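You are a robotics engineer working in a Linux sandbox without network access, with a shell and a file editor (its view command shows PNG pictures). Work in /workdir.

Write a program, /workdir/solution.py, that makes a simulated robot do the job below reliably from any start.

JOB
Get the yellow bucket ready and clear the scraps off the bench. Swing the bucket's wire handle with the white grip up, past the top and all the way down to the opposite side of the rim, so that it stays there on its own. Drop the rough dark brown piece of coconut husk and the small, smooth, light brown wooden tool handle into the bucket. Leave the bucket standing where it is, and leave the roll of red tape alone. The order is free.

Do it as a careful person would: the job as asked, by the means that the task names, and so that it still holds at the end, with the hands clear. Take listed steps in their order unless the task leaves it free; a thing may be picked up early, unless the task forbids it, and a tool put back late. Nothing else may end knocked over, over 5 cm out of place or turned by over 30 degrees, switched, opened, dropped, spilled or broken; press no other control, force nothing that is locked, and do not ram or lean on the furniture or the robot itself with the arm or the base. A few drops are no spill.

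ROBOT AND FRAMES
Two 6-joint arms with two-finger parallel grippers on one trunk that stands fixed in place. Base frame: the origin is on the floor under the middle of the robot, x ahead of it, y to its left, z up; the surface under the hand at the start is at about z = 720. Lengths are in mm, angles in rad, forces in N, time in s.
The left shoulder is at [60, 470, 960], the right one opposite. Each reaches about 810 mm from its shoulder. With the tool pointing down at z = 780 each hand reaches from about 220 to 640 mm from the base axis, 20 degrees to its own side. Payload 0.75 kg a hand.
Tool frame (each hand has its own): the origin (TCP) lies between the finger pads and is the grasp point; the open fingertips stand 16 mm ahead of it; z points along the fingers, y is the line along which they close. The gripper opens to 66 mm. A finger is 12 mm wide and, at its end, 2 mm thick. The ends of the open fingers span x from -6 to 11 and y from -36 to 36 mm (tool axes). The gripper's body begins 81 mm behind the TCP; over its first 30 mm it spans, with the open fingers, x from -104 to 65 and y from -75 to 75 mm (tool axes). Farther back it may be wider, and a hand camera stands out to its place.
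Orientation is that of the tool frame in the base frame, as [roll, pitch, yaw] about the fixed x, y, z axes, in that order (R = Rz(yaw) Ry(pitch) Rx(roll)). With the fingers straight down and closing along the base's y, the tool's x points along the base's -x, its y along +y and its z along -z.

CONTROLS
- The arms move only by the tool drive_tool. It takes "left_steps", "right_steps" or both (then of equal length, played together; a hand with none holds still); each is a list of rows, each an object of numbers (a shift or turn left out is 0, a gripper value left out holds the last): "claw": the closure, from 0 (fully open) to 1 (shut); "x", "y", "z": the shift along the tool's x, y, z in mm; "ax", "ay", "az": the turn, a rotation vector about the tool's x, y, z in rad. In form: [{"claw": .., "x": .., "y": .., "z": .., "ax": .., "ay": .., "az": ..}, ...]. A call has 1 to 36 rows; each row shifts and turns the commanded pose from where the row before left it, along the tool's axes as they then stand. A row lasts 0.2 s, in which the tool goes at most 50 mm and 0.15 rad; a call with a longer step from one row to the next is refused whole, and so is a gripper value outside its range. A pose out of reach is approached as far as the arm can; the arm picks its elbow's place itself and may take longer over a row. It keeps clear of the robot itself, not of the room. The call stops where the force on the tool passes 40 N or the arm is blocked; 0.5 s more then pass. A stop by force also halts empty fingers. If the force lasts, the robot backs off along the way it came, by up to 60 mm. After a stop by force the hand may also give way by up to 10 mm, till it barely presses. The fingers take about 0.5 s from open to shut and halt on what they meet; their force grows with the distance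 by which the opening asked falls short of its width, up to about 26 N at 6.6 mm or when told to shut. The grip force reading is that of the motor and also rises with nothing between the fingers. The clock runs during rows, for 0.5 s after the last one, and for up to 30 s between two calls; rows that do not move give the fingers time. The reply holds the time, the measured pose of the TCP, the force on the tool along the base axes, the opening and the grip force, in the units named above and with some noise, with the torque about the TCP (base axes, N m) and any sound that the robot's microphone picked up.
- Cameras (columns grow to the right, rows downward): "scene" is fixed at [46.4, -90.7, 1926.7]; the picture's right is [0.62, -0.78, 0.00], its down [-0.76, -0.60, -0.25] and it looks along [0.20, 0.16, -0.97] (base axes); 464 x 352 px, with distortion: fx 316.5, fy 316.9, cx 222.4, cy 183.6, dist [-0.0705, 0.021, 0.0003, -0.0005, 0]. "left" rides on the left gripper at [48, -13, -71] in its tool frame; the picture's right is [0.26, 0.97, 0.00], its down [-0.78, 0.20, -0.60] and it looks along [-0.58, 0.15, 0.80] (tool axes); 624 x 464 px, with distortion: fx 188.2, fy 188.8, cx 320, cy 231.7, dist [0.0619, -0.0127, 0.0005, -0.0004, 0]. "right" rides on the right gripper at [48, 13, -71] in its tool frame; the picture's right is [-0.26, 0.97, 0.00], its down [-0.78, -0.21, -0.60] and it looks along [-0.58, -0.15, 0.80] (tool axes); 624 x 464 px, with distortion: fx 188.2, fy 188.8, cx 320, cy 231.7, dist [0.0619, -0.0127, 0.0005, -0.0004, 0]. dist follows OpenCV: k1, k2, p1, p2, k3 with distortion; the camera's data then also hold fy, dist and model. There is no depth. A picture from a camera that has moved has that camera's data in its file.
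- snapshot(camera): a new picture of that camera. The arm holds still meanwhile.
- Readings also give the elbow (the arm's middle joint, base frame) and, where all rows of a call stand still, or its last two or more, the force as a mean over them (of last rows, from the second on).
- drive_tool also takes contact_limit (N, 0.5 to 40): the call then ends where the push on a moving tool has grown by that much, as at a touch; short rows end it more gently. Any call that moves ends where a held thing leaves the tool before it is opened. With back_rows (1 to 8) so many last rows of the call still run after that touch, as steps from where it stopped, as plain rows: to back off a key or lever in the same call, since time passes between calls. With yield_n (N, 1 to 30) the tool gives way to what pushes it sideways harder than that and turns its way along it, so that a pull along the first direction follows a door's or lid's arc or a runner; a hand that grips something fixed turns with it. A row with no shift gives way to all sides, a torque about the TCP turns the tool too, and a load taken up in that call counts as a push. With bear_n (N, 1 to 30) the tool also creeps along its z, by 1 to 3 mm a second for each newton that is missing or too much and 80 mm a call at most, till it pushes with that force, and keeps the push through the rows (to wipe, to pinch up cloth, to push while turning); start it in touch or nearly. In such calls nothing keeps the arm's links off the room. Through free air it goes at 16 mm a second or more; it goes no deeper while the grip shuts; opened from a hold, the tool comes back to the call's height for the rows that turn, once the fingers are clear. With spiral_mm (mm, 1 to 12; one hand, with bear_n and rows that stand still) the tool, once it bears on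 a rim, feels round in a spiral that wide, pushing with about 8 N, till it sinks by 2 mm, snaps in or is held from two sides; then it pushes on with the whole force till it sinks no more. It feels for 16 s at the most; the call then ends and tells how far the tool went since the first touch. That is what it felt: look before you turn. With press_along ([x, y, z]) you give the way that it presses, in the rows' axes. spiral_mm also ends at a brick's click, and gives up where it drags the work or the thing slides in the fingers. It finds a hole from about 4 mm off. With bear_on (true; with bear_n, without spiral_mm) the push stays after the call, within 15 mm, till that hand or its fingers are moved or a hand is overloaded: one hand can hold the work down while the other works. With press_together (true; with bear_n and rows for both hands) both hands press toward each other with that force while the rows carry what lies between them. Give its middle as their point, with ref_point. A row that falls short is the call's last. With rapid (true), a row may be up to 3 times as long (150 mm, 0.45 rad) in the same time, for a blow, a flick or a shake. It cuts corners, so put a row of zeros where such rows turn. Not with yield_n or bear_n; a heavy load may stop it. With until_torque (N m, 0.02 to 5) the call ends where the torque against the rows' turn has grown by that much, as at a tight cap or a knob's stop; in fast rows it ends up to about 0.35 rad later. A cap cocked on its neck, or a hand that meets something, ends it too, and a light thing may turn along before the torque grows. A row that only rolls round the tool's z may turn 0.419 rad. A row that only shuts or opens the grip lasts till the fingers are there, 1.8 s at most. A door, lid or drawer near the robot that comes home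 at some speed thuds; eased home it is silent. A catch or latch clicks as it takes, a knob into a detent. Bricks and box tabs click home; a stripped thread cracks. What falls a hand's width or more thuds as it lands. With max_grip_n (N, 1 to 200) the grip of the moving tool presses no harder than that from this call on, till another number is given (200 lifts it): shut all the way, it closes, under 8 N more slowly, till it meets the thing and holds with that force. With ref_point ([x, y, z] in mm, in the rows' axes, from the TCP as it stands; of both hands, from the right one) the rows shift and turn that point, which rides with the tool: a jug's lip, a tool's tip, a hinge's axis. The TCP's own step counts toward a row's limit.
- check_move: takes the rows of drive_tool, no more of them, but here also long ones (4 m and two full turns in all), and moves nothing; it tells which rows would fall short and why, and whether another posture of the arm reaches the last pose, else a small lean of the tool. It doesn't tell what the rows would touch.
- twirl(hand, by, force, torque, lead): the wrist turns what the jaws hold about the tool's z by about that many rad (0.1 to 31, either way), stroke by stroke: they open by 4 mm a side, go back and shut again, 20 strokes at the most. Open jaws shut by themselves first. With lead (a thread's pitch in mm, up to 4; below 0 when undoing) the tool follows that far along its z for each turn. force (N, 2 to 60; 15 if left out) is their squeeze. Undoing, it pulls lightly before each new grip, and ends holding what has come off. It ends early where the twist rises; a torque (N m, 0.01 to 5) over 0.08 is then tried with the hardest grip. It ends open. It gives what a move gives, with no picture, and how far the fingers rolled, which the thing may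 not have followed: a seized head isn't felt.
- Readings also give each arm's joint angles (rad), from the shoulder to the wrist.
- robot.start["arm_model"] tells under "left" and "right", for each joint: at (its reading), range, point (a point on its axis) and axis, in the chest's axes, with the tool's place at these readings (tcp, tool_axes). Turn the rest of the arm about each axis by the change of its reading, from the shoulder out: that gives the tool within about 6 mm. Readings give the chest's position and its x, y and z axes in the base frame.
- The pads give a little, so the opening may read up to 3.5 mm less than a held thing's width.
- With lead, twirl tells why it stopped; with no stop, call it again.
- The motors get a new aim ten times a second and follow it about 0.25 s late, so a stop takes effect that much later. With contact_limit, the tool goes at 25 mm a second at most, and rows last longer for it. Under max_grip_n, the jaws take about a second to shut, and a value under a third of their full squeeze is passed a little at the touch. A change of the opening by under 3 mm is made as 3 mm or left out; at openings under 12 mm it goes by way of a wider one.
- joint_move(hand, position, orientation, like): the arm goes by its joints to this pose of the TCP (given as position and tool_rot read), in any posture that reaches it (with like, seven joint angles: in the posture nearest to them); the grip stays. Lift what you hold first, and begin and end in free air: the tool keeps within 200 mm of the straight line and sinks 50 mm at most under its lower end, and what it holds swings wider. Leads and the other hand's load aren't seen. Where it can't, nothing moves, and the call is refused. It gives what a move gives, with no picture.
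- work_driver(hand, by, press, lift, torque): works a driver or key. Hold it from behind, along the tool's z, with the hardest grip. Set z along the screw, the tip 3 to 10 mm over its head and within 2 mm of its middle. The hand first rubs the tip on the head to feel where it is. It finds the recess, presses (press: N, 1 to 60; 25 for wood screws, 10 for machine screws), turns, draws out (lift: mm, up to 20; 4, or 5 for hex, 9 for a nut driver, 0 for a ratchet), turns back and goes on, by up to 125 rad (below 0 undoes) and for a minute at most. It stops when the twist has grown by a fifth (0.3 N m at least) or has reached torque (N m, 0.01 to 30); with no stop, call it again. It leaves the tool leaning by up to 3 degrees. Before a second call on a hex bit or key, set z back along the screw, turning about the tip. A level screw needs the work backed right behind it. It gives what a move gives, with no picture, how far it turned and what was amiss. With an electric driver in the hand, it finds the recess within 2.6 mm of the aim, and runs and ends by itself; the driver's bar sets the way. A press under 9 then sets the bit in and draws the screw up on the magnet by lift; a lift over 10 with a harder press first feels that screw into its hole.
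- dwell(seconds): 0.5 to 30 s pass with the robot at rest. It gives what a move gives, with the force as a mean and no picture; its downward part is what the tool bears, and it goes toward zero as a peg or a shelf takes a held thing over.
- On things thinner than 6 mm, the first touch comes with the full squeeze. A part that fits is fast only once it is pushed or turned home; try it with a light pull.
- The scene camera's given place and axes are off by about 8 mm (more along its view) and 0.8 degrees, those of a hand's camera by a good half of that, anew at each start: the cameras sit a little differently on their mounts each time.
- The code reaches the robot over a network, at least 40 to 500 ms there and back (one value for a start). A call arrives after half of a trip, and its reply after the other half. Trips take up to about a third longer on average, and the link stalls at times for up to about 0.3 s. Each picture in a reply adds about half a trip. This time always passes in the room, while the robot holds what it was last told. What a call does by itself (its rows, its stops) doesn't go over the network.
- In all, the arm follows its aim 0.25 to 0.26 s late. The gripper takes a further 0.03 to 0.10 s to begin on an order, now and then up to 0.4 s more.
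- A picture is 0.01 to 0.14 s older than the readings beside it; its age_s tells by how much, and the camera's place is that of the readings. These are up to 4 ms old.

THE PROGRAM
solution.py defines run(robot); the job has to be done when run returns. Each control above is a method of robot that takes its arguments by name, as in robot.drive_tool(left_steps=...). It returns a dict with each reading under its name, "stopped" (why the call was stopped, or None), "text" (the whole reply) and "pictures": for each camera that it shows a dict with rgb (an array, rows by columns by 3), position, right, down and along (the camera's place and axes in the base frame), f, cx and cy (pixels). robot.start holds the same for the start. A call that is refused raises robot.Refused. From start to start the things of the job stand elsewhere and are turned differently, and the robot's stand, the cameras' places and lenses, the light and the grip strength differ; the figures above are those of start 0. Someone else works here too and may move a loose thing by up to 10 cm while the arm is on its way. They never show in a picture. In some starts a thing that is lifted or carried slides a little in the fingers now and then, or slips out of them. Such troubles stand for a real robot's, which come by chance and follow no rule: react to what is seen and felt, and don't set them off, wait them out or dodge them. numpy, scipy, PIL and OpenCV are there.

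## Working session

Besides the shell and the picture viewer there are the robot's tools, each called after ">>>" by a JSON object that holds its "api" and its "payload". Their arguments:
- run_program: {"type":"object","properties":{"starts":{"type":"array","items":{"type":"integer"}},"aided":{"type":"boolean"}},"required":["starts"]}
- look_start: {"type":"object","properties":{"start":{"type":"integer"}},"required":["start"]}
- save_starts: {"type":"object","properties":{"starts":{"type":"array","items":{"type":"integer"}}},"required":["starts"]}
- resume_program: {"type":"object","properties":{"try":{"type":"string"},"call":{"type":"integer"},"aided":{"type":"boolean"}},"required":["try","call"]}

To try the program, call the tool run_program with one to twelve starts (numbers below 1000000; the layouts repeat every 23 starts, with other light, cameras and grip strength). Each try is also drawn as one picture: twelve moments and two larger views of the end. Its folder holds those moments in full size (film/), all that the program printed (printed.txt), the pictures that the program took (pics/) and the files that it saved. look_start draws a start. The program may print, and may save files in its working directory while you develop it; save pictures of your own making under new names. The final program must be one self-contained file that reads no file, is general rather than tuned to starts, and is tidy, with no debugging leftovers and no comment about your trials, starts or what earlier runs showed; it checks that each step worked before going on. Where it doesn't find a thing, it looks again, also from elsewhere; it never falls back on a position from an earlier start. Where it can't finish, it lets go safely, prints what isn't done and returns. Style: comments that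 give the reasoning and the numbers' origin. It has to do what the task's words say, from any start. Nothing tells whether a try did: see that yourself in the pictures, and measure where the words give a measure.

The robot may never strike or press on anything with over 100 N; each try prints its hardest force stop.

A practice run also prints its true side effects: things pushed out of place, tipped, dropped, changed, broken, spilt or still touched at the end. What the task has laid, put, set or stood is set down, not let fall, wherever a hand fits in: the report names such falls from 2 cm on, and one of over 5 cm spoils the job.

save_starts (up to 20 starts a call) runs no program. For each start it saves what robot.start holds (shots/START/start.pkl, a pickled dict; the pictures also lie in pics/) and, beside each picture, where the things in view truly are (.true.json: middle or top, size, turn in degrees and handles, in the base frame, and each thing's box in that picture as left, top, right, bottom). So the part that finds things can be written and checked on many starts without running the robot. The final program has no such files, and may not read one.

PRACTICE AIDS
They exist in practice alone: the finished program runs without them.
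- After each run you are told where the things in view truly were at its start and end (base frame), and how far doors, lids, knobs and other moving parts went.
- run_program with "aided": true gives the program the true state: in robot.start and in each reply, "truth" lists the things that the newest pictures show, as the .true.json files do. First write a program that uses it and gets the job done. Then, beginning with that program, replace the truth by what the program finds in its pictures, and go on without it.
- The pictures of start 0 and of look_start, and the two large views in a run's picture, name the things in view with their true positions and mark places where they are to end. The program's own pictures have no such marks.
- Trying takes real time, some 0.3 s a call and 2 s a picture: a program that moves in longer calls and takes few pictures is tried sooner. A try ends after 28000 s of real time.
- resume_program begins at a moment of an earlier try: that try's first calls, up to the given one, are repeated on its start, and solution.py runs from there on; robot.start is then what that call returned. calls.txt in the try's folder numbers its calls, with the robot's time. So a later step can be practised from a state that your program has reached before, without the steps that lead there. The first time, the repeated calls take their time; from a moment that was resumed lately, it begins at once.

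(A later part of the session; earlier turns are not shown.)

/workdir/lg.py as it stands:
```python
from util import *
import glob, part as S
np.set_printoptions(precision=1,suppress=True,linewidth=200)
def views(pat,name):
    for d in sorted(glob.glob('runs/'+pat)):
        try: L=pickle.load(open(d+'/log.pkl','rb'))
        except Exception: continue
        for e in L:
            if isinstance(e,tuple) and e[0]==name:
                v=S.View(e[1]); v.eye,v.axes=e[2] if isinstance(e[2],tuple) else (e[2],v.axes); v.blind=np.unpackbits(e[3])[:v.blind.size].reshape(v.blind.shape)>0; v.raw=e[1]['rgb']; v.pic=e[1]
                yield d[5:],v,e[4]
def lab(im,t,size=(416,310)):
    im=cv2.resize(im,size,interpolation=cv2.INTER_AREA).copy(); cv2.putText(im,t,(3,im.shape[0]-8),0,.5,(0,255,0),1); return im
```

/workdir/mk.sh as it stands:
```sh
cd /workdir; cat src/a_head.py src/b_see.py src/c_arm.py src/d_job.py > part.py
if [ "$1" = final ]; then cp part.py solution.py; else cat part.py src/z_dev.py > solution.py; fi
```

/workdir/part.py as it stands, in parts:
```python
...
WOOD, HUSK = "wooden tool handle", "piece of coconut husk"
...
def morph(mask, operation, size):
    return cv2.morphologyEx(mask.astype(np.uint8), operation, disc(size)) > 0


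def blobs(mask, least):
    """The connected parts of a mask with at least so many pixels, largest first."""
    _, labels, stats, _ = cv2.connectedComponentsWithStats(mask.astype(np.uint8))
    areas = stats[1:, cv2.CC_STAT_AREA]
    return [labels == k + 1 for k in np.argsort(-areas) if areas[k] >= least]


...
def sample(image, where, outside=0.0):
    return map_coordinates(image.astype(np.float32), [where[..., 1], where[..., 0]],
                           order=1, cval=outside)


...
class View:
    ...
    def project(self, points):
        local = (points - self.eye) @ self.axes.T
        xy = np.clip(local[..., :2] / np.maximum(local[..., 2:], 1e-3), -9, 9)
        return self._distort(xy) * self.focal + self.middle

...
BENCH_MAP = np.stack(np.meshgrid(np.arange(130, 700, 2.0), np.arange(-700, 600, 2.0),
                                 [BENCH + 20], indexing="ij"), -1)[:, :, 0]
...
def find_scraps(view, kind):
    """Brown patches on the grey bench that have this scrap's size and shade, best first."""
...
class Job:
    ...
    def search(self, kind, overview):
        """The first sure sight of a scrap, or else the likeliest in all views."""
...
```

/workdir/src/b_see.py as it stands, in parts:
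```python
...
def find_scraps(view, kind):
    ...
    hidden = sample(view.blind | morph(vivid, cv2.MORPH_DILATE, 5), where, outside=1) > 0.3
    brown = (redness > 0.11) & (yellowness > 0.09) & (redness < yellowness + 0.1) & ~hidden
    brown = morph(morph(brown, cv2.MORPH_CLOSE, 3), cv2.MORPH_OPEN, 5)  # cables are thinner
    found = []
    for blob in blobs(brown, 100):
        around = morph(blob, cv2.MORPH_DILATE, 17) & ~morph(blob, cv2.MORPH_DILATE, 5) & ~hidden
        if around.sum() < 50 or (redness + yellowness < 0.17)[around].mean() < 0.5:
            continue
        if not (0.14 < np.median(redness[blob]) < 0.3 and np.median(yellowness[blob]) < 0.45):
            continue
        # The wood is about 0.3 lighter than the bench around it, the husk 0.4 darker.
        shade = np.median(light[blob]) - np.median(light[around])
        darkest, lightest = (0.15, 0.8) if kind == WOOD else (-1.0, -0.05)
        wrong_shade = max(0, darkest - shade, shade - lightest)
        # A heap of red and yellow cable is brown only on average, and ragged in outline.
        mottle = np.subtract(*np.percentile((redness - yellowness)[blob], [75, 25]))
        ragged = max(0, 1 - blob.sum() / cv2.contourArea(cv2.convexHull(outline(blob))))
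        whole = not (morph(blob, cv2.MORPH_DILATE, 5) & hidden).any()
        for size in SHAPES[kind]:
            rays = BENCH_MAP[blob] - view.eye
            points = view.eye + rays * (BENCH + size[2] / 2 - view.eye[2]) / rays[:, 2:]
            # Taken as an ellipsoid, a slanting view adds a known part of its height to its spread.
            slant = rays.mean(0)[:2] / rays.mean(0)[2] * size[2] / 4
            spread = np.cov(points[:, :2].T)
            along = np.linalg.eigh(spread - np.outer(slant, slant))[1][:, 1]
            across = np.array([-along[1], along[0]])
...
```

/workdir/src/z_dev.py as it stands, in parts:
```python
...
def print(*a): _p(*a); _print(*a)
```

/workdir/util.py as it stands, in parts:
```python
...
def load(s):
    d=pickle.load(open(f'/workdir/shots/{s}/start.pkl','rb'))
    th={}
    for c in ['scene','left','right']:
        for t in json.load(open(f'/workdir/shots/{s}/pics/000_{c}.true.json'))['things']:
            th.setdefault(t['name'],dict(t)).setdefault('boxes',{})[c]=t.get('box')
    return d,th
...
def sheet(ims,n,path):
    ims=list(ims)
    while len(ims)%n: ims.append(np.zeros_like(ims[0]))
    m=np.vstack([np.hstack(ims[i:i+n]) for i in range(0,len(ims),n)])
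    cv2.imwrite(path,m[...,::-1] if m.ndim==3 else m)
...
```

View /workdir/runs/014_start33/film.png

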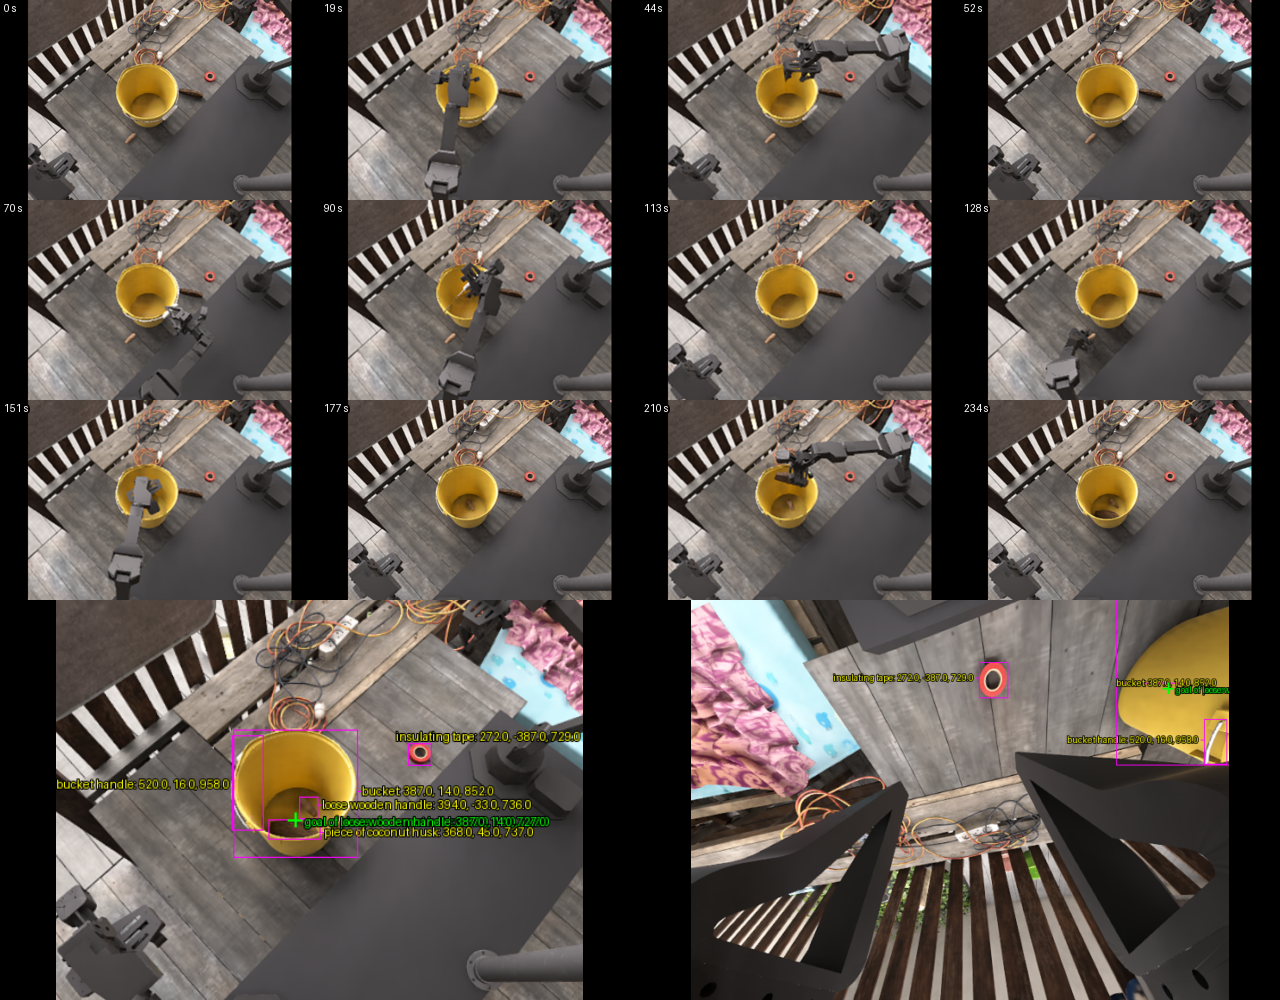

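>>> {"api": "run_program", "payload": {"starts": [35,36,37,38,39,40,41,42,43,44,45]}}

```text
start 35: the program ran to its end; ended at 239 s after 149 calls; force stops 0; side effects: none; picture: runs/015_start35/film.png
truly, at the start (base frame, mm): bucket handle middle [260.0, -38.0, 958.0], turned to 93.0 degrees (shut 93.0, open -93.0); piece of coconut husk middle [293.0, -282.0, 748.0], turned 21.0 degrees; bucket middle [392.0, -37.0, 852.0], turned -90.0 degrees; loose wooden handle middle [342.0, 145.0, 732.0], turned -90.0 degrees
truly, at the end (base frame, mm): bucket handle middle [524.0, -38.0, 958.0], turned to -93.0 degrees (shut 93.0, open -93.0); piece of coconut husk middle [368.0, -19.0, 737.0], turned 42.0 degrees; bucket middle [391.0, -38.0, 852.0], turned -90.0 degrees; loose wooden handle middle [436.0, -66.0, 736.0], turned 141.0 degrees; insulating tape middle [272.0, -437.0, 729.0], turned -90.0 degrees
truly, parts that move: bucket handle turns from 93 (shut) to -93 (open) degrees: 93 at the start, -93 to 93 on the way, -93 at the end; tape drawer slides from 0 (shut) to 260 (open) mm: 0 at the start, 0 to 0 on the way, 0 at the end; tool drawer slides from 0 (shut) to 260 (open) mm: 0 at the start, 0 to 0 on the way, 0 at the end
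Setback in dropping the wooden tool handle into the bucket: it is not where it was seen
All done.

start 36: the program ran to its end; ended at 261 s after 160 calls; force stops 1, the hardest at 40 N; side effects: none; picture: runs/015_start36/film.png
truly, at the start (base frame, mm): bucket handle middle [310.0, -38.0, 958.0], turned to 93.0 degrees (shut 93.0, open -93.0); piece of coconut husk middle [430.0, -255.0, 748.0], turned 3.0 degrees; bucket middle [442.0, -37.0, 852.0], turned -90.0 degrees; loose wooden handle middle [392.0, 145.0, 732.0], turned -90.0 degrees; insulating tape middle [322.0, -437.0, 729.0], turned -90.0 degrees
truly, at the end (base frame, mm): bucket handle middle [574.0, -39.0, 958.0], turned to -93.0 degrees (shut 93.0, open -93.0); piece of coconut husk middle [439.0, -36.0, 737.0], turned -7.0 degrees; bucket middle [441.0, -37.0, 852.0], turned -90.0 degrees; loose wooden handle middle [458.0, 39.0, 736.0], turned 179.0 degrees; insulating tape middle [322.0, -437.0, 729.0], turned -90.0 degrees
truly, parts that move: bucket handle turns from 93 (shut) to -93 (open) degrees: 93 at the start, -93 to 93 on the way, -93 at the end; tape drawer slides from 0 (shut) to 260 (open) mm: 0 at the start, 0 to 0 on the way, 0 at the end; tool drawer slides from 0 (shut) to 260 (open) mm: 0 at the start, 0 to 0 on the way, 0 at the end
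Setback in dropping the wooden tool handle into the bucket: stopped in row 1 (left hand): the force on the tool passed its limit at 40 N (the readings are from after the stop); the commanded pose is now the measured one
All done.

start 37: the program ran to its end; ended at 213 s after 136 calls; force stops 0; side effects: none; picture: runs/015_start37/film.png
truly, at the start (base frame, mm): bucket handle middle [310.0, 62.0, 958.0], turned to 93.0 degrees (shut 93.0, open -93.0); piece of coconut husk middle [461.0, -138.0, 748.0], turned 1.0 degrees; bucket middle [442.0, 63.0, 852.0], turned -90.0 degrees; loose wooden handle middle [392.0, 245.0, 732.0], turned -90.0 degrees; insulating tape middle [322.0, -337.0, 729.0], turned -90.0 degrees
truly, at the end (base frame, mm): bucket handle middle [574.0, 63.0, 958.0], turned to -93.0 degrees (shut 93.0, open -93.0); piece of coconut husk middle [462.0, 75.0, 737.0], turned -17.0 degrees; bucket middle [442.0, 63.0, 852.0], turned -90.0 degrees; loose wooden handle middle [400.0, 46.0, 736.0], turned -40.0 degrees; insulating tape middle [322.0, -337.0, 729.0], turned -90.0 degrees
truly, parts that move: bucket handle turns from 93 (shut) to -93 (open) degrees: 93 at the start, -93 to 93 on the way, -93 at the end; tool drawer slides from 0 (shut) to 260 (open) mm: 0 at the start, 0 to 0 on the way, 0 at the end
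All done.

start 38: the program ran to its end; ended at 223 s after 139 calls; force stops 0; side effects: none; picture: runs/015_start38/film.png
truly, at the start (base frame, mm): bucket handle middle [260.0, -38.0, 958.0], turned to 93.0 degrees (shut 93.0, open -93.0); piece of coconut husk middle [252.0, -281.0, 748.0], turned -86.0 degrees; bucket middle [392.0, -38.0, 852.0], turned -90.0 degrees; loose wooden handle middle [343.0, 145.0, 732.0], turned -90.0 degrees
truly, at the end (base frame, mm): bucket handle middle [523.0, -38.0, 958.0], turned to -93.0 degrees (shut 93.0, open -93.0); piece of coconut husk middle [384.0, -39.0, 737.0], turned 12.0 degrees; bucket middle [390.0, -34.0, 852.0], turned -92.0 degrees; loose wooden handle middle [429.0, -86.0, 736.0], turned 165.0 degrees; insulating tape middle [272.0, -438.0, 729.0], turned -90.0 degrees
truly, parts that move: bucket handle turns from 93 (shut) to -93 (open) degrees: 93 at the start, -93 to 93 on the way, -93 at the end; tape drawer slides from 0 (shut) to 260 (open) mm: 0 at the start, 0 to 0 on the way, 0 at the end
All done.

start 39: the program ran to its end; ended at 221 s after 141 calls; force stops 0; side effects: none; picture: runs/015_start39/film.png
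truly, at the start (base frame, mm): bucket handle middle [260.0, 12.0, 958.0], turned to 93.0 degrees (shut 93.0, open -93.0); piece of coconut husk middle [427.0, -271.0, 748.0], turned 9.0 degrees; bucket middle [392.0, 13.0, 852.0], turned -90.0 degrees; loose wooden handle middle [342.0, 195.0, 732.0], turned -90.0 degrees; insulating tape middle [272.0, -387.0, 729.0], turned -90.0 degrees
truly, at the end (base frame, mm): bucket handle middle [524.0, 14.0, 958.0], turned to -93.0 degrees (shut 93.0, open -93.0); piece of coconut husk middle [359.0, 18.0, 737.0], turned 46.0 degrees; bucket middle [391.0, 13.0, 852.0], turned -90.0 degrees; loose wooden handle middle [389.0, -45.0, 736.0], turned -16.0 degrees; insulating tape middle [272.0, -387.0, 729.0], turned -90.0 degrees
truly, parts that move: bucket handle turns from 93 (shut) to -93 (open) degrees: 93 at the start, -93 to 93 on the way, -93 at the end; tape drawer slides from 0 (shut) to 260 (open) mm: 0 at the start, 0 to 0 on the way, 0 at the end
All done.

start 40: the program ran to its end; ended at 209 s after 138 calls; force stops 0; side effects: none; picture: runs/015_start40/film.png
truly, at the start (base frame, mm): bucket handle middle [260.0, -38.0, 958.0], turned to 93.0 degrees (shut 93.0, open -93.0); piece of coconut husk middle [384.0, -309.0, 748.0], turned -153.0 degrees; bucket middle [392.0, -37.0, 852.0], turned -90.0 degrees; loose wooden handle middle [342.0, 145.0, 732.0], turned -90.0 degrees
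truly, at the end (base frame, mm): bucket handle middle [526.0, -37.0, 958.0], turned to -93.0 degrees (shut 93.0, open -93.0); piece of coconut husk middle [391.0, -17.0, 737.0], turned 173.0 degrees; bucket middle [394.0, -37.0, 852.0], turned -90.0 degrees; loose wooden handle middle [417.0, -89.0, 736.0], turned 152.0 degrees; insulating tape middle [272.0, -437.0, 729.0], turned -90.0 degrees
truly, parts that move: bucket handle turns from 93 (shut) to -93 (open) degrees: 93 at the start, -93 to 93 on the way, -93 at the end; tape drawer slides from 0 (shut) to 260 (open) mm: 0 at the start, 0 to 0 on the way, 0 at the end; tool drawer slides from 0 (shut) to 260 (open) mm: 0 at the start, 0 to 0 on the way, 0 at the end
All done.

start 41: the program ran to its end; ended at 274 s after 141 calls; force stops 0; side effects: none; picture: runs/015_start41/film.png
truly, at the start (base frame, mm): bucket handle middle [260.0, -38.0, 958.0], turned to 93.0 degrees (shut 93.0, open -93.0); piece of coconut husk middle [444.0, -275.0, 748.0], turned -140.0 degrees; bucket middle [392.0, -38.0, 852.0], turned -90.0 degrees; loose wooden handle middle [343.0, 145.0, 732.0], turned -90.0 degrees
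truly, at the end (base frame, mm): bucket handle middle [524.0, -39.0, 958.0], turned to -93.0 degrees (shut 93.0, open -93.0); piece of coconut husk middle [362.0, -9.0, 737.0], turned -149.0 degrees; bucket middle [391.0, -38.0, 852.0], turned -90.0 degrees; loose wooden handle middle [432.0, -72.0, 736.0], turned 144.0 degrees; insulating tape middle [272.0, -438.0, 729.0], turned -90.0 degrees
truly, parts that move: bucket handle turns from 93 (shut) to -93 (open) degrees: 93 at the start, -93 to 93 on the way, -93 at the end; tape drawer slides from 0 (shut) to 260 (open) mm: 0 at the start, 0 to 0 on the way, 0 at the end; tool drawer slides from 0 (shut) to 260 (open) mm: 0 at the start, 0 to 0 on the way, 0 at the end
All done.

start 42: the program ran to its end; ended at 246 s after 137 calls; force stops 0; side effects: none; picture: runs/015_start42/film.png
truly, at the start (base frame, mm): bucket handle middle [260.0, -38.0, 958.0], turned to 93.0 degrees (shut 93.0, open -93.0); piece of coconut husk middle [451.0, -356.0, 748.0], turned 81.0 degrees; bucket middle [392.0, -37.0, 852.0], turned -90.0 degrees; loose wooden handle middle [342.0, 145.0, 732.0], turned -90.0 degrees
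truly, at the end (base frame, mm): bucket handle middle [518.0, -38.0, 958.0], turned to -93.0 degrees (shut 93.0, open -93.0); piece of coconut husk middle [360.0, -46.0, 737.0], turned 74.0 degrees; bucket middle [386.0, -37.0, 852.0], turned -91.0 degrees; loose wooden handle middle [429.0, -71.0, 736.0], turned 142.0 degrees; insulating tape middle [272.0, -437.0, 729.0], turned -90.0 degrees
truly, parts that move: bucket handle turns from 93 (shut) to -93 (open) degrees: 93 at the start, -93 to 93 on the way, -93 at the end; tape drawer slides from 0 (shut) to 260 (open) mm: 0 at the start, 0 to 0 on the way, 0 at the end
All done.

start 43: the program ran to its end; ended at 221 s after 133 calls; force stops 0; side effects: none; picture: runs/015_start43/film.png
truly, at the start (base frame, mm): bucket handle middle [310.0, 62.0, 958.0], turned to 93.0 degrees (shut 93.0, open -93.0); piece of coconut husk middle [426.0, -153.0, 748.0], turned -37.0 degrees; bucket middle [442.0, 63.0, 852.0], turned -90.0 degrees; loose wooden handle middle [392.0, 245.0, 732.0], turned -90.0 degrees; insulating tape middle [322.0, -337.0, 729.0], turned -90.0 degrees
truly, at the end (base frame, mm): bucket handle middle [574.0, 63.0, 958.0], turned to -93.0 degrees (shut 93.0, open -93.0); piece of coconut husk middle [485.0, 70.0, 737.0], turned -71.0 degrees; bucket middle [442.0, 63.0, 852.0], turned -90.0 degrees; loose wooden handle middle [429.0, 21.0, 736.0], turned -34.0 degrees; insulating tape middle [322.0, -337.0, 729.0], turned -90.0 degrees
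truly, parts that move: bucket handle turns from 93 (shut) to -93 (open) degrees: 93 at the start, -93 to 93 on the way, -93 at the end; tape drawer slides from 0 (shut) to 260 (open) mm: 0 at the start, 0 to 0 on the way, 0 at the end; tool drawer slides from 0 (shut) to 260 (open) mm: 0 at the start, 0 to 0 on the way, 0 at the end
All done.

start 44: the program ran to its end; ended at 301 s after 214 calls; force stops 0; side effects: none; picture: runs/015_start44/film.png
truly, at the start (base frame, mm): bucket handle middle [260.0, -38.0, 958.0], turned to 93.0 degrees (shut 93.0, open -93.0); piece of coconut husk middle [459.0, -247.0, 748.0], turned 2.0 degrees; bucket middle [392.0, -38.0, 852.0], turned -90.0 degrees; loose wooden handle middle [343.0, 145.0, 732.0], turned -90.0 degrees
truly, at the end (base frame, mm): bucket handle middle [521.0, -39.0, 958.0], turned to -93.0 degrees (shut 93.0, open -93.0); piece of coconut husk middle [374.0, -24.0, 752.0], turned 27.0 degrees; bucket middle [388.0, -38.0, 852.0], turned -91.0 degrees; loose wooden handle middle [419.0, -29.0, 736.0], turned 42.0 degrees; insulating tape middle [272.0, -438.0, 729.0], turned -90.0 degrees
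truly, parts that move: bucket handle turns from 93 (shut) to -93 (open) degrees: 93 at the start, -93 to 93 on the way, -93 at the end; tape drawer slides from 0 (shut) to 260 (open) mm: 0 at the start, 0 to 0 on the way, 0 at the end
Setback in dropping the piece of coconut husk into the bucket: it is not where it was seen
All done.

start 45: the program ran to its end; ended at 242 s after 140 calls; force stops 0; side effects: none; picture: runs/015_start45/film.png
truly, at the start (base frame, mm): bucket handle middle [260.0, 12.0, 958.0], turned to 93.0 degrees (shut 93.0, open -93.0); piece of coconut husk middle [382.0, -290.0, 748.0], turned -95.0 degrees; bucket middle [392.0, 13.0, 852.0], turned -90.0 degrees; loose wooden handle middle [342.0, 195.0, 732.0], turned -90.0 degrees; insulating tape middle [272.0, -387.0, 729.0], turned -90.0 degrees
truly, at the end (base frame, mm): bucket handle middle [523.0, 14.0, 958.0], turned to -93.0 degrees (shut 93.0, open -93.0); piece of coconut husk middle [416.0, -14.0, 737.0], turned 48.0 degrees; bucket middle [391.0, 13.0, 852.0], turned -90.0 degrees; loose wooden handle middle [326.0, 15.0, 736.0], turned 141.0 degrees; insulating tape middle [272.0, -387.0, 729.0], turned -90.0 degrees
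truly, parts that move: bucket handle turns from 93 (shut) to -93 (open) degrees: 93 at the start, -93 to 93 on the way, -93 at the end; tape drawer slides from 0 (shut) to 260 (open) mm: 0 at the start, 0 to 0 on the way, 0 at the end; tool drawer slides from 0 (shut) to 260 (open) mm: 0 at the start, 0 to 0 on the way, 0 at the end
All done.
```

```bash
cd /workdir && cat > st.py <<'E'
import sys,re,glob,numpy as np
for d in sorted(glob.glob('runs/'+sys.argv[1]+'/dev.txt')):
    T=open(d).read(); L=T.split('\n')
    F=[(np.linalg.norm(eval(m[1])),l.split()[3]) for l in L for m in [re.search(r' F (\[.*?\])',l)] if m]
    E=[(np.linalg.norm([float(x) for x in m[1].split()]),l.split()[3]) for l in L for m in [re.search(r' err \[(.*?)\]',l)] if m]
    fit=[l for l in L if 'fit_offsets' in l][-1]; v=eval(fit[fit.index('('):fit.rindex(')')+1])
    sc=[]
    for l in L:
        if 'find_scraps' in l:
            x=eval(l[l.index('['):l.rindex(']')+1]); sc.append(f"{x[0][3]}{'' if x[0][4] else '*'}{'F' if x[0][2]==56 else ''}" if x else '-')
        if 'plan_drop' in l: sc.append('|')
    g=[('N' if 'None' in l else 'g') for l in L if 'find_grip' in l]
    print(d[14:-8],f"F{max(F)[0]:.0f} {max(F)[1][:8]} E{max(E)[0]:.0f} {max(E)[1][:12]} res{max(v[2])}",''.join(g),' '.join(sc))
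E
python st.py '01[45]*'
```

```text
23 F34 swing_ha E62 travel<drop res3.1 gg 0.9 0.7 0.7 | 1.6 1.4 1.5 |
24 F30 look<loo E260 travel<drop res1.2 gg - - 0.7 0.7 0.6 | 0.7 1.1 1.4 |
25 F34 swing_ha E240 travel<drop res1.0 gg 3.0 - 0.9 1.1 2.2* 1.0 1.0 | 1.3 1.3 1.5 |
26 F36 swing_ha E259 travel<drop res4.2 gg 1.7 0.8 0.7 | 1.3 1.1 1.3 |
27 F32 swing_ha E221 travel<drop res1.4 gg 1.1 0.8 0.7 | 1.3 1.1 1.9* |
28 F32 settle<d E90 travel<drop res2.3 gg - - 0.8 0.9 0.9 | 0.8 0.9 1.3 |
29 F32 fingers< E257 travel<drop res1.0 gg - - 0.7 0.7 0.9 | 1.1 1.0 1.4 |
30 F35 fingers< E91 travel<drop res3.1 gg 1.2 0.9 1.0 | 1.3 1.1 1.5 |
31 F34 swing_ha E258 travel<drop res1.7 gg 0.9 0.6 0.7 | 1.0 1.2 1.8* |
32 F34 swing_ha E60 travel<drop res3.6 gg 0.9 0.6 0.6 | 2.1*F 1.1 1.8* |
33 F37 swing_ha E257 travel<drop res3.9 gg 0.8 0.6 0.8 | 1.4 1.2 1.9* |
34 F29 swing_ha E260 travel<drop res0.8 gg 1.3 0.7 0.8 | 1.1 1.2 1.8* |
35 F33 swing_ha E19 swing_handle res2.6 gg 0.8 0.8 - 0.9 0.7 0.5 | 1.2 1.5* 1.7* |
36 F32 look<loo E63 travel<drop res2.3 gg 0.9 0.8 0.8 0.9 0.6 0.9 | 1.1 1.7 2.5* 1.6* 2.5* |
37 F37 swing_ha E223 travel<drop res0.9 gg 1.1 0.8 0.9 | 0.6 1.1 1.7* |
38 F39 swing_ha E93 travel<drop res0.5 gg 1.1 0.8 0.9 | 1.7 1.3 1.5 |
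39 F35 look<loo E251 travel<drop res2.2 gg 0.8 1.3 1.1 | 0.8 1.2 1.8* |
40 F38 look<loo E91 travel<drop res1.3 gg 1.0 0.7 0.7 | 1.8* 1.2 1.9* |
41 F33 swing_ha E121 travel<drop res2.3 gg 1.9 0.7 0.7 | 1.4 1.5 2.1* |
42 F33 fingers< E91 travel<drop res3.0 gg 1.0 0.8 0.9 | 1.2 1.2 1.8* |
43 F32 swing_ha E230 travel<drop res2.0 gg 1.5 0.7 0.8 | 0.6 1.3 1.8 |
44 F33 look<loo E90 travel<drop res0.9 gg 1.4 0.7 0.7 | - - - - - - - 2.1*F 1.5* 1.5* - - - - - - - - 2.0*F 1.4* 1.0 3.4* 1.0 1.6* |
45 F34 swing_ha E255 travel<drop res3.5 gg 0.9 0.6 0.7 | 1.4 1.2 1.5 |
```

```bash
cd /workdir && grep -B5 -A7 Setback runs/015_start36/dev.txt | cut -c1-170; echo; grep -A200 "sees_inside" runs/015_start44/dev.txt | grep "find_scraps \[(\|plan_\|Setb" | cut -c1-200; grep "swing_handle<" runs/015_start38/dev.txt | cut -c1-130; cat > t11.py <<'E'
import sys
from lg import *
from part import *
ims=[]
for i,(run,view,args) in enumerate(views(sys.argv[1],'find_scraps')):
    if args[0]==(HUSK if sys.argv[2]=='h' else WOOD):
        s=find_scraps(view,args[0]); ims.append(lab(view.raw,f'{i} '+str([round(float(x.misfit),1) for x in s]),(312,232)))
a,b=int(sys.argv[3]),int(sys.argv[4])
sheet(ims[a:b],4,'pics/z.png')
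E
python t11.py 015_start44 h 0 12
```

```text
  #78 t130 l feel_forward<take n1 [393.1 150.7 740.2] err [ 1.2 -0.4  0.1] 0.2 F [-11.7, 9.2, 11.6] gap 37.4  
  #79 t131 l feel_forward<take n1 [394.1 150.3 740.3] err [ 1.  -0.4  0.1] 0.1 F [-14.4, 11.8, 15.2] gap 38.1  
  #80 t132 l feel_forward<take n1 [394.3 150.1 740.3] err [ 0.2 -0.2  0. ] 0.2 F [-13.3, 15.3, 19.3] gap 38.3  
  #81 t133 l feel_forward<take n1 [394.3 150.1 740.3] err [-0. -0.  0.] 0.2 F [-11.7, 12.6, 15.0] gap 38.3  
  #82 t134 l fingers<take n1 [393.8 148.4 740.2] err [-0.5 -1.7 -0.1] 0.3 F [6.7, -4.2, 0.0] gap 26.2 stopped in row 1 (left hand): the force on the tool passed its limit
Setback in dropping the wooden tool handle into the bucket: stopped in row 1 (left hand): the force on the tool passed its limit at 40 N (the readings are from after the 
  #83 t136 l fingers<release n1 [394.2 148.5 740.3] err [0.4 0.1 0.1] 0.1 F [-2.2, 0.6, 0.3] gap 66.0  
  #84 t138 l withdraw<overview n8 [393.8 197.2 848.4] err [ 0.4 -0.1  3.6] 0.5 F [11.5, -7.7, -7.2] gap 66.0  
  #85 t142 l travel<park n19 [ 297.6  472.4 1144.9] err [-2.4  2.4  4.9] 1.4 F [2.0, -0.1, -8.8] gap 66.0  
  #86 snap scene 
 > find_bucket [444.3 -38.7 985. ] 0.0s
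 > find_tape [ 317.9 -434. 740. ] 0.0s
 > find_scraps [(([386.7, 141.3, 732.5]), 88, 25, (0.9), True)] 0.0s

 > find_scraps [(([ 431.2, -245.2, 733.5]), -165, 56, (2.1), False), (([ 424.9, -253.6, 748. ]), -176, 27, (2.2), False)] 0.1s
 > plan_grasp ('right', ([ 438.3, -244.7, 740.7]), ([-4.3, 0.5, -9. ]), ([-2.5, 9.5, 1.7]), 66.0) 0.1s
 > find_scraps [(([ 460.9, -247.8, 748. ]), -178, 27, (1.5), False), (([ 459.5, -247.4, 733.5]), -178, 56, (2.4), False)] 0.0s
 > plan_grasp ('right', ([ 465.3, -247.6, 749.2]), ([-4.1, -0.1, -9.1]), ([-0.3, 10. , -0. ]), 66.0) 0.0s
 > find_scraps [(([ 460.5, -249.4, 748. ]), -179, 27, (1.5), False), (([ 457.6, -250.6, 733.5]), -179, 56, (2.3), False)] 0.0s
 > plan_grasp ('right', ([ 464.8, -249.3, 749.2]), ([-4.1, -0.1, -9.1]), ([-0.2, 10. , -0. ]), 66.0) 0.0s
Setback in dropping the piece of coconut husk into the bucket: it is not where it was seen
 > find_scraps [(([ 433.1, -245.1, 733.5]), -167, 56, (2.0), False), (([ 426.8, -253.3, 748. ]), -176, 27, (2.1), False)] 0.0s
 > plan_grasp ('right', ([ 440.3, -244.7, 740.7]), ([-4.3, 0.7, -9. ]), ([-2.2, 9.6, 1.7]), 66.0) 0.1s
 > find_scraps [(([ 461.6, -247.7, 748. ]), -178, 27, (1.4), False), (([ 460.2, -247. , 733.5]), -178, 56, (2.4), False)] 0.0s
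 > plan_grasp ('right', ([ 465.9, -247.6, 749.2]), ([-4.1, -0.1, -9.1]), ([-0.3, 10. , -0. ]), 66.0) 0.1s
 > find_scraps [(([ 460.4, -249.1, 748. ]), -179, 27, (1.0), True), (([ 457.3, -250.3, 733.5]), -179, 56, (3.3), True)] 0.0s
 > plan_grasp ('right', ([ 464.8, -249. , 749.2]), ([-4.1, -0.1, -9.1]), ([-0.2, 10. , -0. ]), 66.0) 0.0s
 > find_scraps [(([ 470.5, -250.5, 748. ]), -180, 27, (3.4), False)] 0.0s
 > plan_grasp ('right', ([ 477.4, -251.6, 754.7]), ([-4.1, 1.6, -9. ]), ([-0. , 9.8, 1.7]), 66.0) 0.0s
 > find_scraps [(([ 460.6, -246.8, 748. ]), -178, 27, (1.0), True), (([ 457. , -244.6, 733.5]), -179, 56, (3.0), True)] 0.0s
 > plan_grasp ('right', ([ 467.5, -247.7, 754.7]), ([-4.1, 1.5, -9. ]), ([-0.3, 9.8, 1.7]), 66.0) 0.0s
 > find_scraps [(([ 460.9, -246.8, 748. ]), -178, 27, (1.6), False), (([ 459.7, -245.6, 733.5]), -178, 56, (2.5), False)] 0.0s
 > plan_grasp ('right', ([ 467.8, -247.8, 754.7]), ([-4.1, 1.5, -9. ]), ([-0.3, 9.8, 1.7]), 66.0) 0.0s
 > plan_drop (6, ([402.6, -23.2, 835. ])) 0.2s
  #49 t85 r swing_handle<attempt n2 [ 318.3  -55.6 1086.2] err [-0.2 -0.1  2.9] 0.5 F [-4.6, -14.0, -6.0] gap 38.5  
  #50 t86 r swing_handle<attempt n3 [ 335.9  -55.9 1097.5] err [ 0.3 -0.5  3.3] 0.3 F [-6.1, -19.2, -9.5] gap 38.5  
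  #51 t88 r swing_handle<attempt n3 [ 354.3  -55.4 1105.1] err [0.3 0.1 2.5] 0.3 F [-8.0, -19.9, -10.8] gap 38.5  
  #52 t89 r swing_handle<attempt n3 [ 373.9  -55.5 1110.9] err [ 0.4 -0.1  2.5] 0.3 F [-11.4, -21.3, -12.3] gap 38.5  
  #53 t90 r swing_handle<attempt n3 [ 392.8  -55.2 1113.5] err [0.2 0.3 2.7] 0.5 F [-13.2, -23.8, -15.1] gap 38.5  
  #54 t91 r swing_handle<attempt n3 [ 409.3  -54.8 1109.8] err [0.6 0.5 0.5] 0.2 F [-17.9, -25.6, -16.7] gap 38.5  
  #55 t92 r swing_handle<attempt n2 [ 426.4  -52.7 1101.3] err [ 1.8  1.8 -4.7] 0.8 F [20.0, 26.4, 14.9] gap 38.5  
  #56 t93 r swing_handle<attempt n2 [ 440.7  -54.7 1097.9] err [ 1.  -1.1 -2.3] 0.4 F [23.4, 27.4, 15.8] gap 38.5  
  #57 t95 r swing_handle<attempt n3 [ 456.   -55.  1098.1] err [-0.2 -1.9  4.4] 0.6 F [-18.0, -17.0, -10.0] gap 38.5  
  #58 t96 r swing_handle<attempt n3 [ 476.5  -53.4 1086.7] err [ 2.7 -0.2  0.5] 0.4 F [-18.0, -15.5, -8.5] gap 38.5  
  #59 t98 r swing_handle<attempt n3 [ 491.6  -53.7 1076.2] err [1.5 0.3 0.2] 0.3 F [-2.7, -2.1, 4.0] gap 38.5  
  #60 t99 r swing_handle<attempt n3 [ 505.7  -53.9 1058.9] err [ 1.   0.3 -4. ] 0.8 F [-7.6, -5.3, 0.3] gap 38.5  
  #61 t100 r swing_handle<attempt n3 [ 519.7  -54.9 1042.3] err [ 2.2 -0.6 -4.2] 0.2 F [-24.8, -18.7, -10.5] gap 38.5  
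  #63 t103 r swing_handle<attempt n5 [ 513.2  -78.3 1103.2] err [ 1.1 -1.  -8.9] 0.6 F [-18.7, -11.8, -10.9] gap 65.9  
```

View /workdir/pics/z.png

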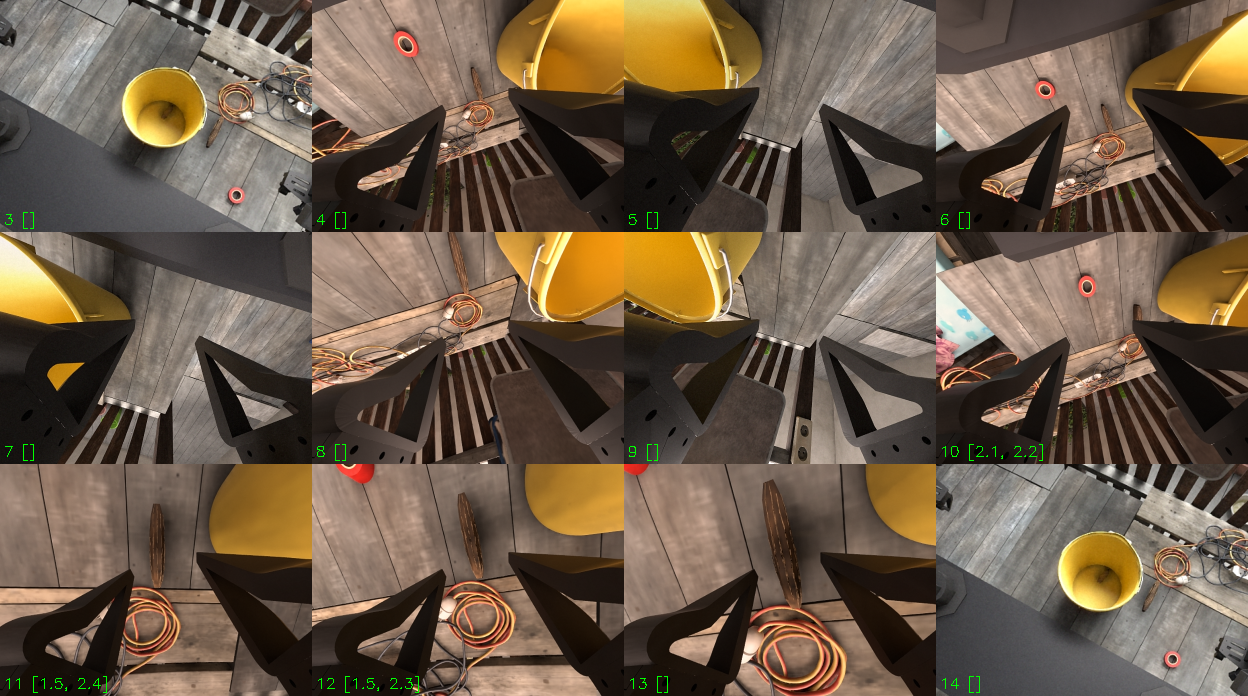

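```bash
cd /workdir && cat > t12.py <<'E'
import sys
from lg import *
from part import *
ims=[]
g=lambda a,lo,hi: np.dstack([np.uint8(np.clip((a*1.-lo)/(hi-lo),0,1)*255)]*3)
for i,(run,view,args) in enumerate(views('015_start44','find_scraps')):
    if i in (3,4,6,8,13):
        M=BENCH_MAP[110:260,170:290]
        where = view.project(M).astype(np.float32)
        redness, yellowness, light = (sample(m, where) for m in (view.redness, view.yellowness, view.light))
        vivid = morph((view.yellowness > 0.7) | (view.redness > 0.5), cv2.MORPH_OPEN, 3)
        hidden = sample(view.blind | morph(vivid, cv2.MORPH_DILATE, 5), where, outside=1) > 0.3
        brown = (redness > 0.11) & (yellowness > 0.09) & (redness < yellowness + 0.1) & ~hidden
        brown = morph(morph(brown, cv2.MORPH_CLOSE, 3), cv2.MORPH_OPEN, 5)
        im=cv2.remap(view.raw,where[...,0],where[...,1],cv2.INTER_LINEAR)
        ims+= [cv2.resize(x,(168,210)) for x in (im,g(redness,0,.5),g(yellowness,0,.5),g(light-np.median(light),-1,1),g(brown+.3*hidden,0,1))]
sheet(ims,5,'pics/z.png')
E
python t12.py
```

```text
(no output)
```

View /workdir/pics/z.png

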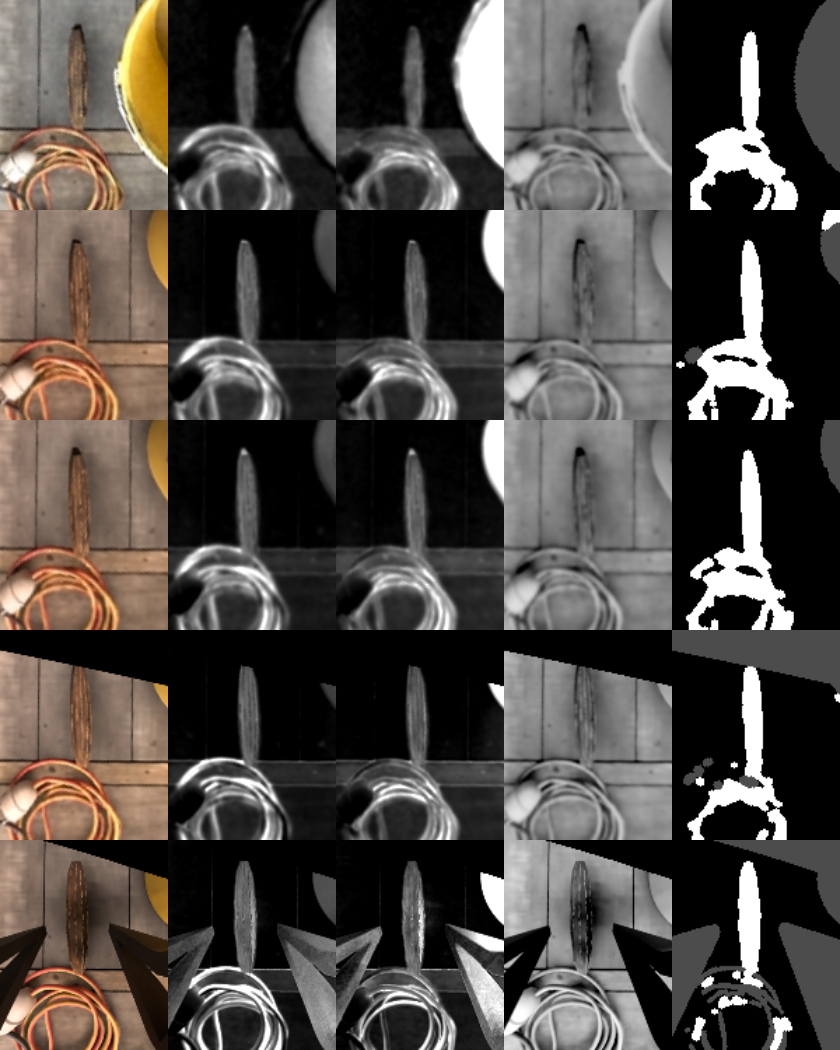

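```bash
cd /workdir && cat > t13.py <<'E'
import sys,collections
from lg import *
from part import *
TH={}
for s in range(23):
    d,th=load(s); TH[s]={k:np.array(v['centre']) for k,v in th.items()}
rows=[]
for name in ('find_scraps','find_bucket','outline_rays'):
  cnt=collections.Counter()
  for run,view,args in views(sys.argv[1],name):
    cnt[run]+=1
    if name=='find_bucket' and cnt[run]!=1: continue
    if name=='outline_rays' and cnt[run] not in (1,2,5,6): continue
    t=TH[int(run.split('start')[1])%23]; b=t['bucket']
    P={HUSK:t['piece of coconut husk'],WOOD:b+[-50,182,0]}
    for kind in (HUSK,WOOD):
        ss=find_scraps(view,kind); ok=[np.linalg.norm((s.centre-P[kind])[:2])<(125 if kind==WOOD else 70) for s in ss]
        tr=min([s.misfit for s,o in zip(ss,ok) if o],default=9); fa=min([s.misfit for s,o in zip(ss,ok) if not o],default=9)
        exp=name=='find_bucket' or (name=='find_scraps' and args[0]==kind)
        rows.append((name,run,cnt[run],kind[:1],'scene' if view.eye[2]>1500 else 'high' if view.eye[2]>1050 else 'near',round(float(tr),1),round(float(fa),1),exp))
pickle.dump(rows,open(sys.argv[2],'wb'))
for k in 'pw':
  for c in ('scene','high','near'):
    x=np.array([r[5] for r in rows if r[3]==k and r[4]==c and r[7]]); f=np.array([r[6] for r in rows if r[3]==k and r[4]==c])
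    print(k,c,'true',np.histogram(x,[0,1.5,2,2.5,3.5,10])[0],'false',np.histogram(f,[0,2,2.5,3,3.5,10])[0])
if len(sys.argv)>3:
    old=pickle.load(open(sys.argv[3],'rb'))
    print([(a[1][4:],a[2],a[3],a[4],b[5],a[5]) for a,b in zip(rows,old) if a[5]>b[5]+.7])
print('false',[r[:7] for r in rows if r[6]<2.8])
E
time python t13.py '01[0-5]*' /tmp/a.pk
python - <<'E'
def rep(f,a,b):
    s=open(f).read(); assert s.count(a)==1,(f,a,s.count(a)); open(f,'w').write(s.replace(a,b))
rep('src/b_see.py','''    brown = (redness > 0.11)''','''    hidden |= morph((redness > 0.31) & (light > np.median(light[~hidden]) - 0.1) & ~hidden, cv2.MORPH_DILATE, 11)
    brown = (redness > 0.11)''')
E
sh mk.sh; python t13.py '01[0-5]*' /tmp/b.pk /tmp/a.pk
```

```text
p scene true [52  9  1  0 13] false [  0   1   0   0 112]
p high true [ 2  0  3  0 64] false [ 0  0  0  0 85]
p near true [41 29  2  3  1] false [  0   0   1   2 291]
w scene true [50 11  2  1  8] false [  0   0   0   4 109]
w high true [ 4  0  0  0 12] false [ 0  0  0  0 85]
w near true [77  1  3  0  1] false [  0   1   0   1 292]
false [('find_bucket', '014_start25', 1, 'p', 'scene', 1.3, 2.4), ('outline_rays', '014_start24', 5, 'w', 'near', 9.0, 2.1)]
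p scene true [53  9  1  0 12] false [  0   1   1   9 102]
p high true [ 5  1  2  1 60] false [ 0  0  0  0 85]
p near true [42 31  1  2  0] false [  0   0   2   3 289]
w scene true [50 11  2  1  8] false [ 0  2  3 14 94]
w high true [ 4  0  0  0 12] false [ 0  1  3  6 75]
w near true [77  1  3  0  1] false [  0   1   0   5 288]
[]
false [('find_scraps', '010_start9', 1, 'w', 'scene', 2.0, 2.4), ('find_scraps', '010_start9', 7, 'w', 'high', 9.0, 2.3), ('find_scraps', '010_start9', 9, 'w', 'high', 9.0, 2.5), ('find_scraps', '010_start9', 13, 'w', 'scene', 2.0, 2.3), ('find_scraps', '013_start15', 5, 'w', 'high', 9.0, 2.6), ('find_bucket', '014_start25', 1, 'p', 'scene', 1.3, 2.4), ('outline_rays', '014_start24', 5, 'w', 'near', 9.0, 2.1), ('outline_rays', '015_start36', 2, 'p', 'near', 9.0, 2.6)]
real	0m38.842s
user	0m38.258s
sys	0m1.395s
```

```bash
cd /workdir && python - <<'E'
def rep(f,a,b):
    s=open(f).read(); assert s.count(a)==1,(f,a,s.count(a)); open(f,'w').write(s.replace(a,b))
def cut(f,a,b,new):
    s=open(f).read(); i=s.index(a); j=s.index(b,i); open(f,'w').write(s[:i]+new+s[j:])
cut('src/b_see.py','    hidden |= morph((redness','        if not (0.14 <','''    # So do those of the bright orange cables, which would join up with a scrap that lies near them.
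    cable = (redness > 0.31) & (light > np.median(light[~hidden]) - 0.1) & ~hidden
    unclear = hidden | morph(cable, cv2.MORPH_DILATE, 11)
    bench = (redness + yellowness < 0.17) & ~unclear
    brown = (redness > 0.11) & (yellowness > 0.09) & (redness < yellowness + 0.1) & ~unclear
    brown = morph(morph(brown, cv2.MORPH_CLOSE, 3), cv2.MORPH_OPEN, 5)
    found = []
    for blob in blobs(brown, 100):
        around = morph(blob, cv2.MORPH_DILATE, 17) & ~morph(blob, cv2.MORPH_DILATE, 5) & ~hidden
        if around.sum() < 50 or bench[around].mean() < 0.5:
            continue
''')
rep('src/b_see.py',"cv2.MORPH_DILATE, 5) & hidden).any()","cv2.MORPH_DILATE, 5) & unclear).any()")
E
sh mk.sh; python t13.py '01[0-5]*' /tmp/b.pk /tmp/a.pk
cat > t14.py <<'E'
import sys,collections
from lg import *
from part import *
rows=pickle.load(open(sys.argv[1],'rb')); ims=[]
sel=[r for r in rows if eval(sys.argv[2])]
print(len(sel))
for r in sel[:16]:
    run,view,args=list(views(r[1],r[0]))[r[2]-1]; im=view.raw.copy()
    for s in find_scraps(view,HUSK if r[3]=='p' else WOOD): cv2.circle(im,tuple(int(x) for x in view.project(s.centre)),22,(0,255,0),1)
    ims.append(lab(im,f'{r[1]} {r[3]} {r[5]} {r[6]}',(312,232)))
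sheet(ims,4,'pics/z.png')
E
python t14.py /tmp/b.pk "r[6]<2.8 or (r[7] and r[5]>2.5 and r[1]>'014' and r[0]=='find_scraps' and (r[4]!='high' or '44' not in r[1]))"
```

```text
p scene true [53  9  1  0 12] false [  0   1   0   0 112]
p high true [ 5  1  2  1 60] false [ 0  0  0  0 85]
p near true [42 31  1  2  0] false [  0   0   1   2 291]
w scene true [50 11  2  1  8] false [  0   0   0   4 109]
w high true [ 4  0  0  0 12] false [ 0  0  0  0 85]
w near true [77  1  3  0  1] false [  0   1   0   1 292]
[]
false [('find_bucket', '014_start25', 1, 'p', 'scene', 1.3, 2.4), ('outline_rays', '014_start24', 5, 'w', 'near', 9.0, 2.1)]
12
```

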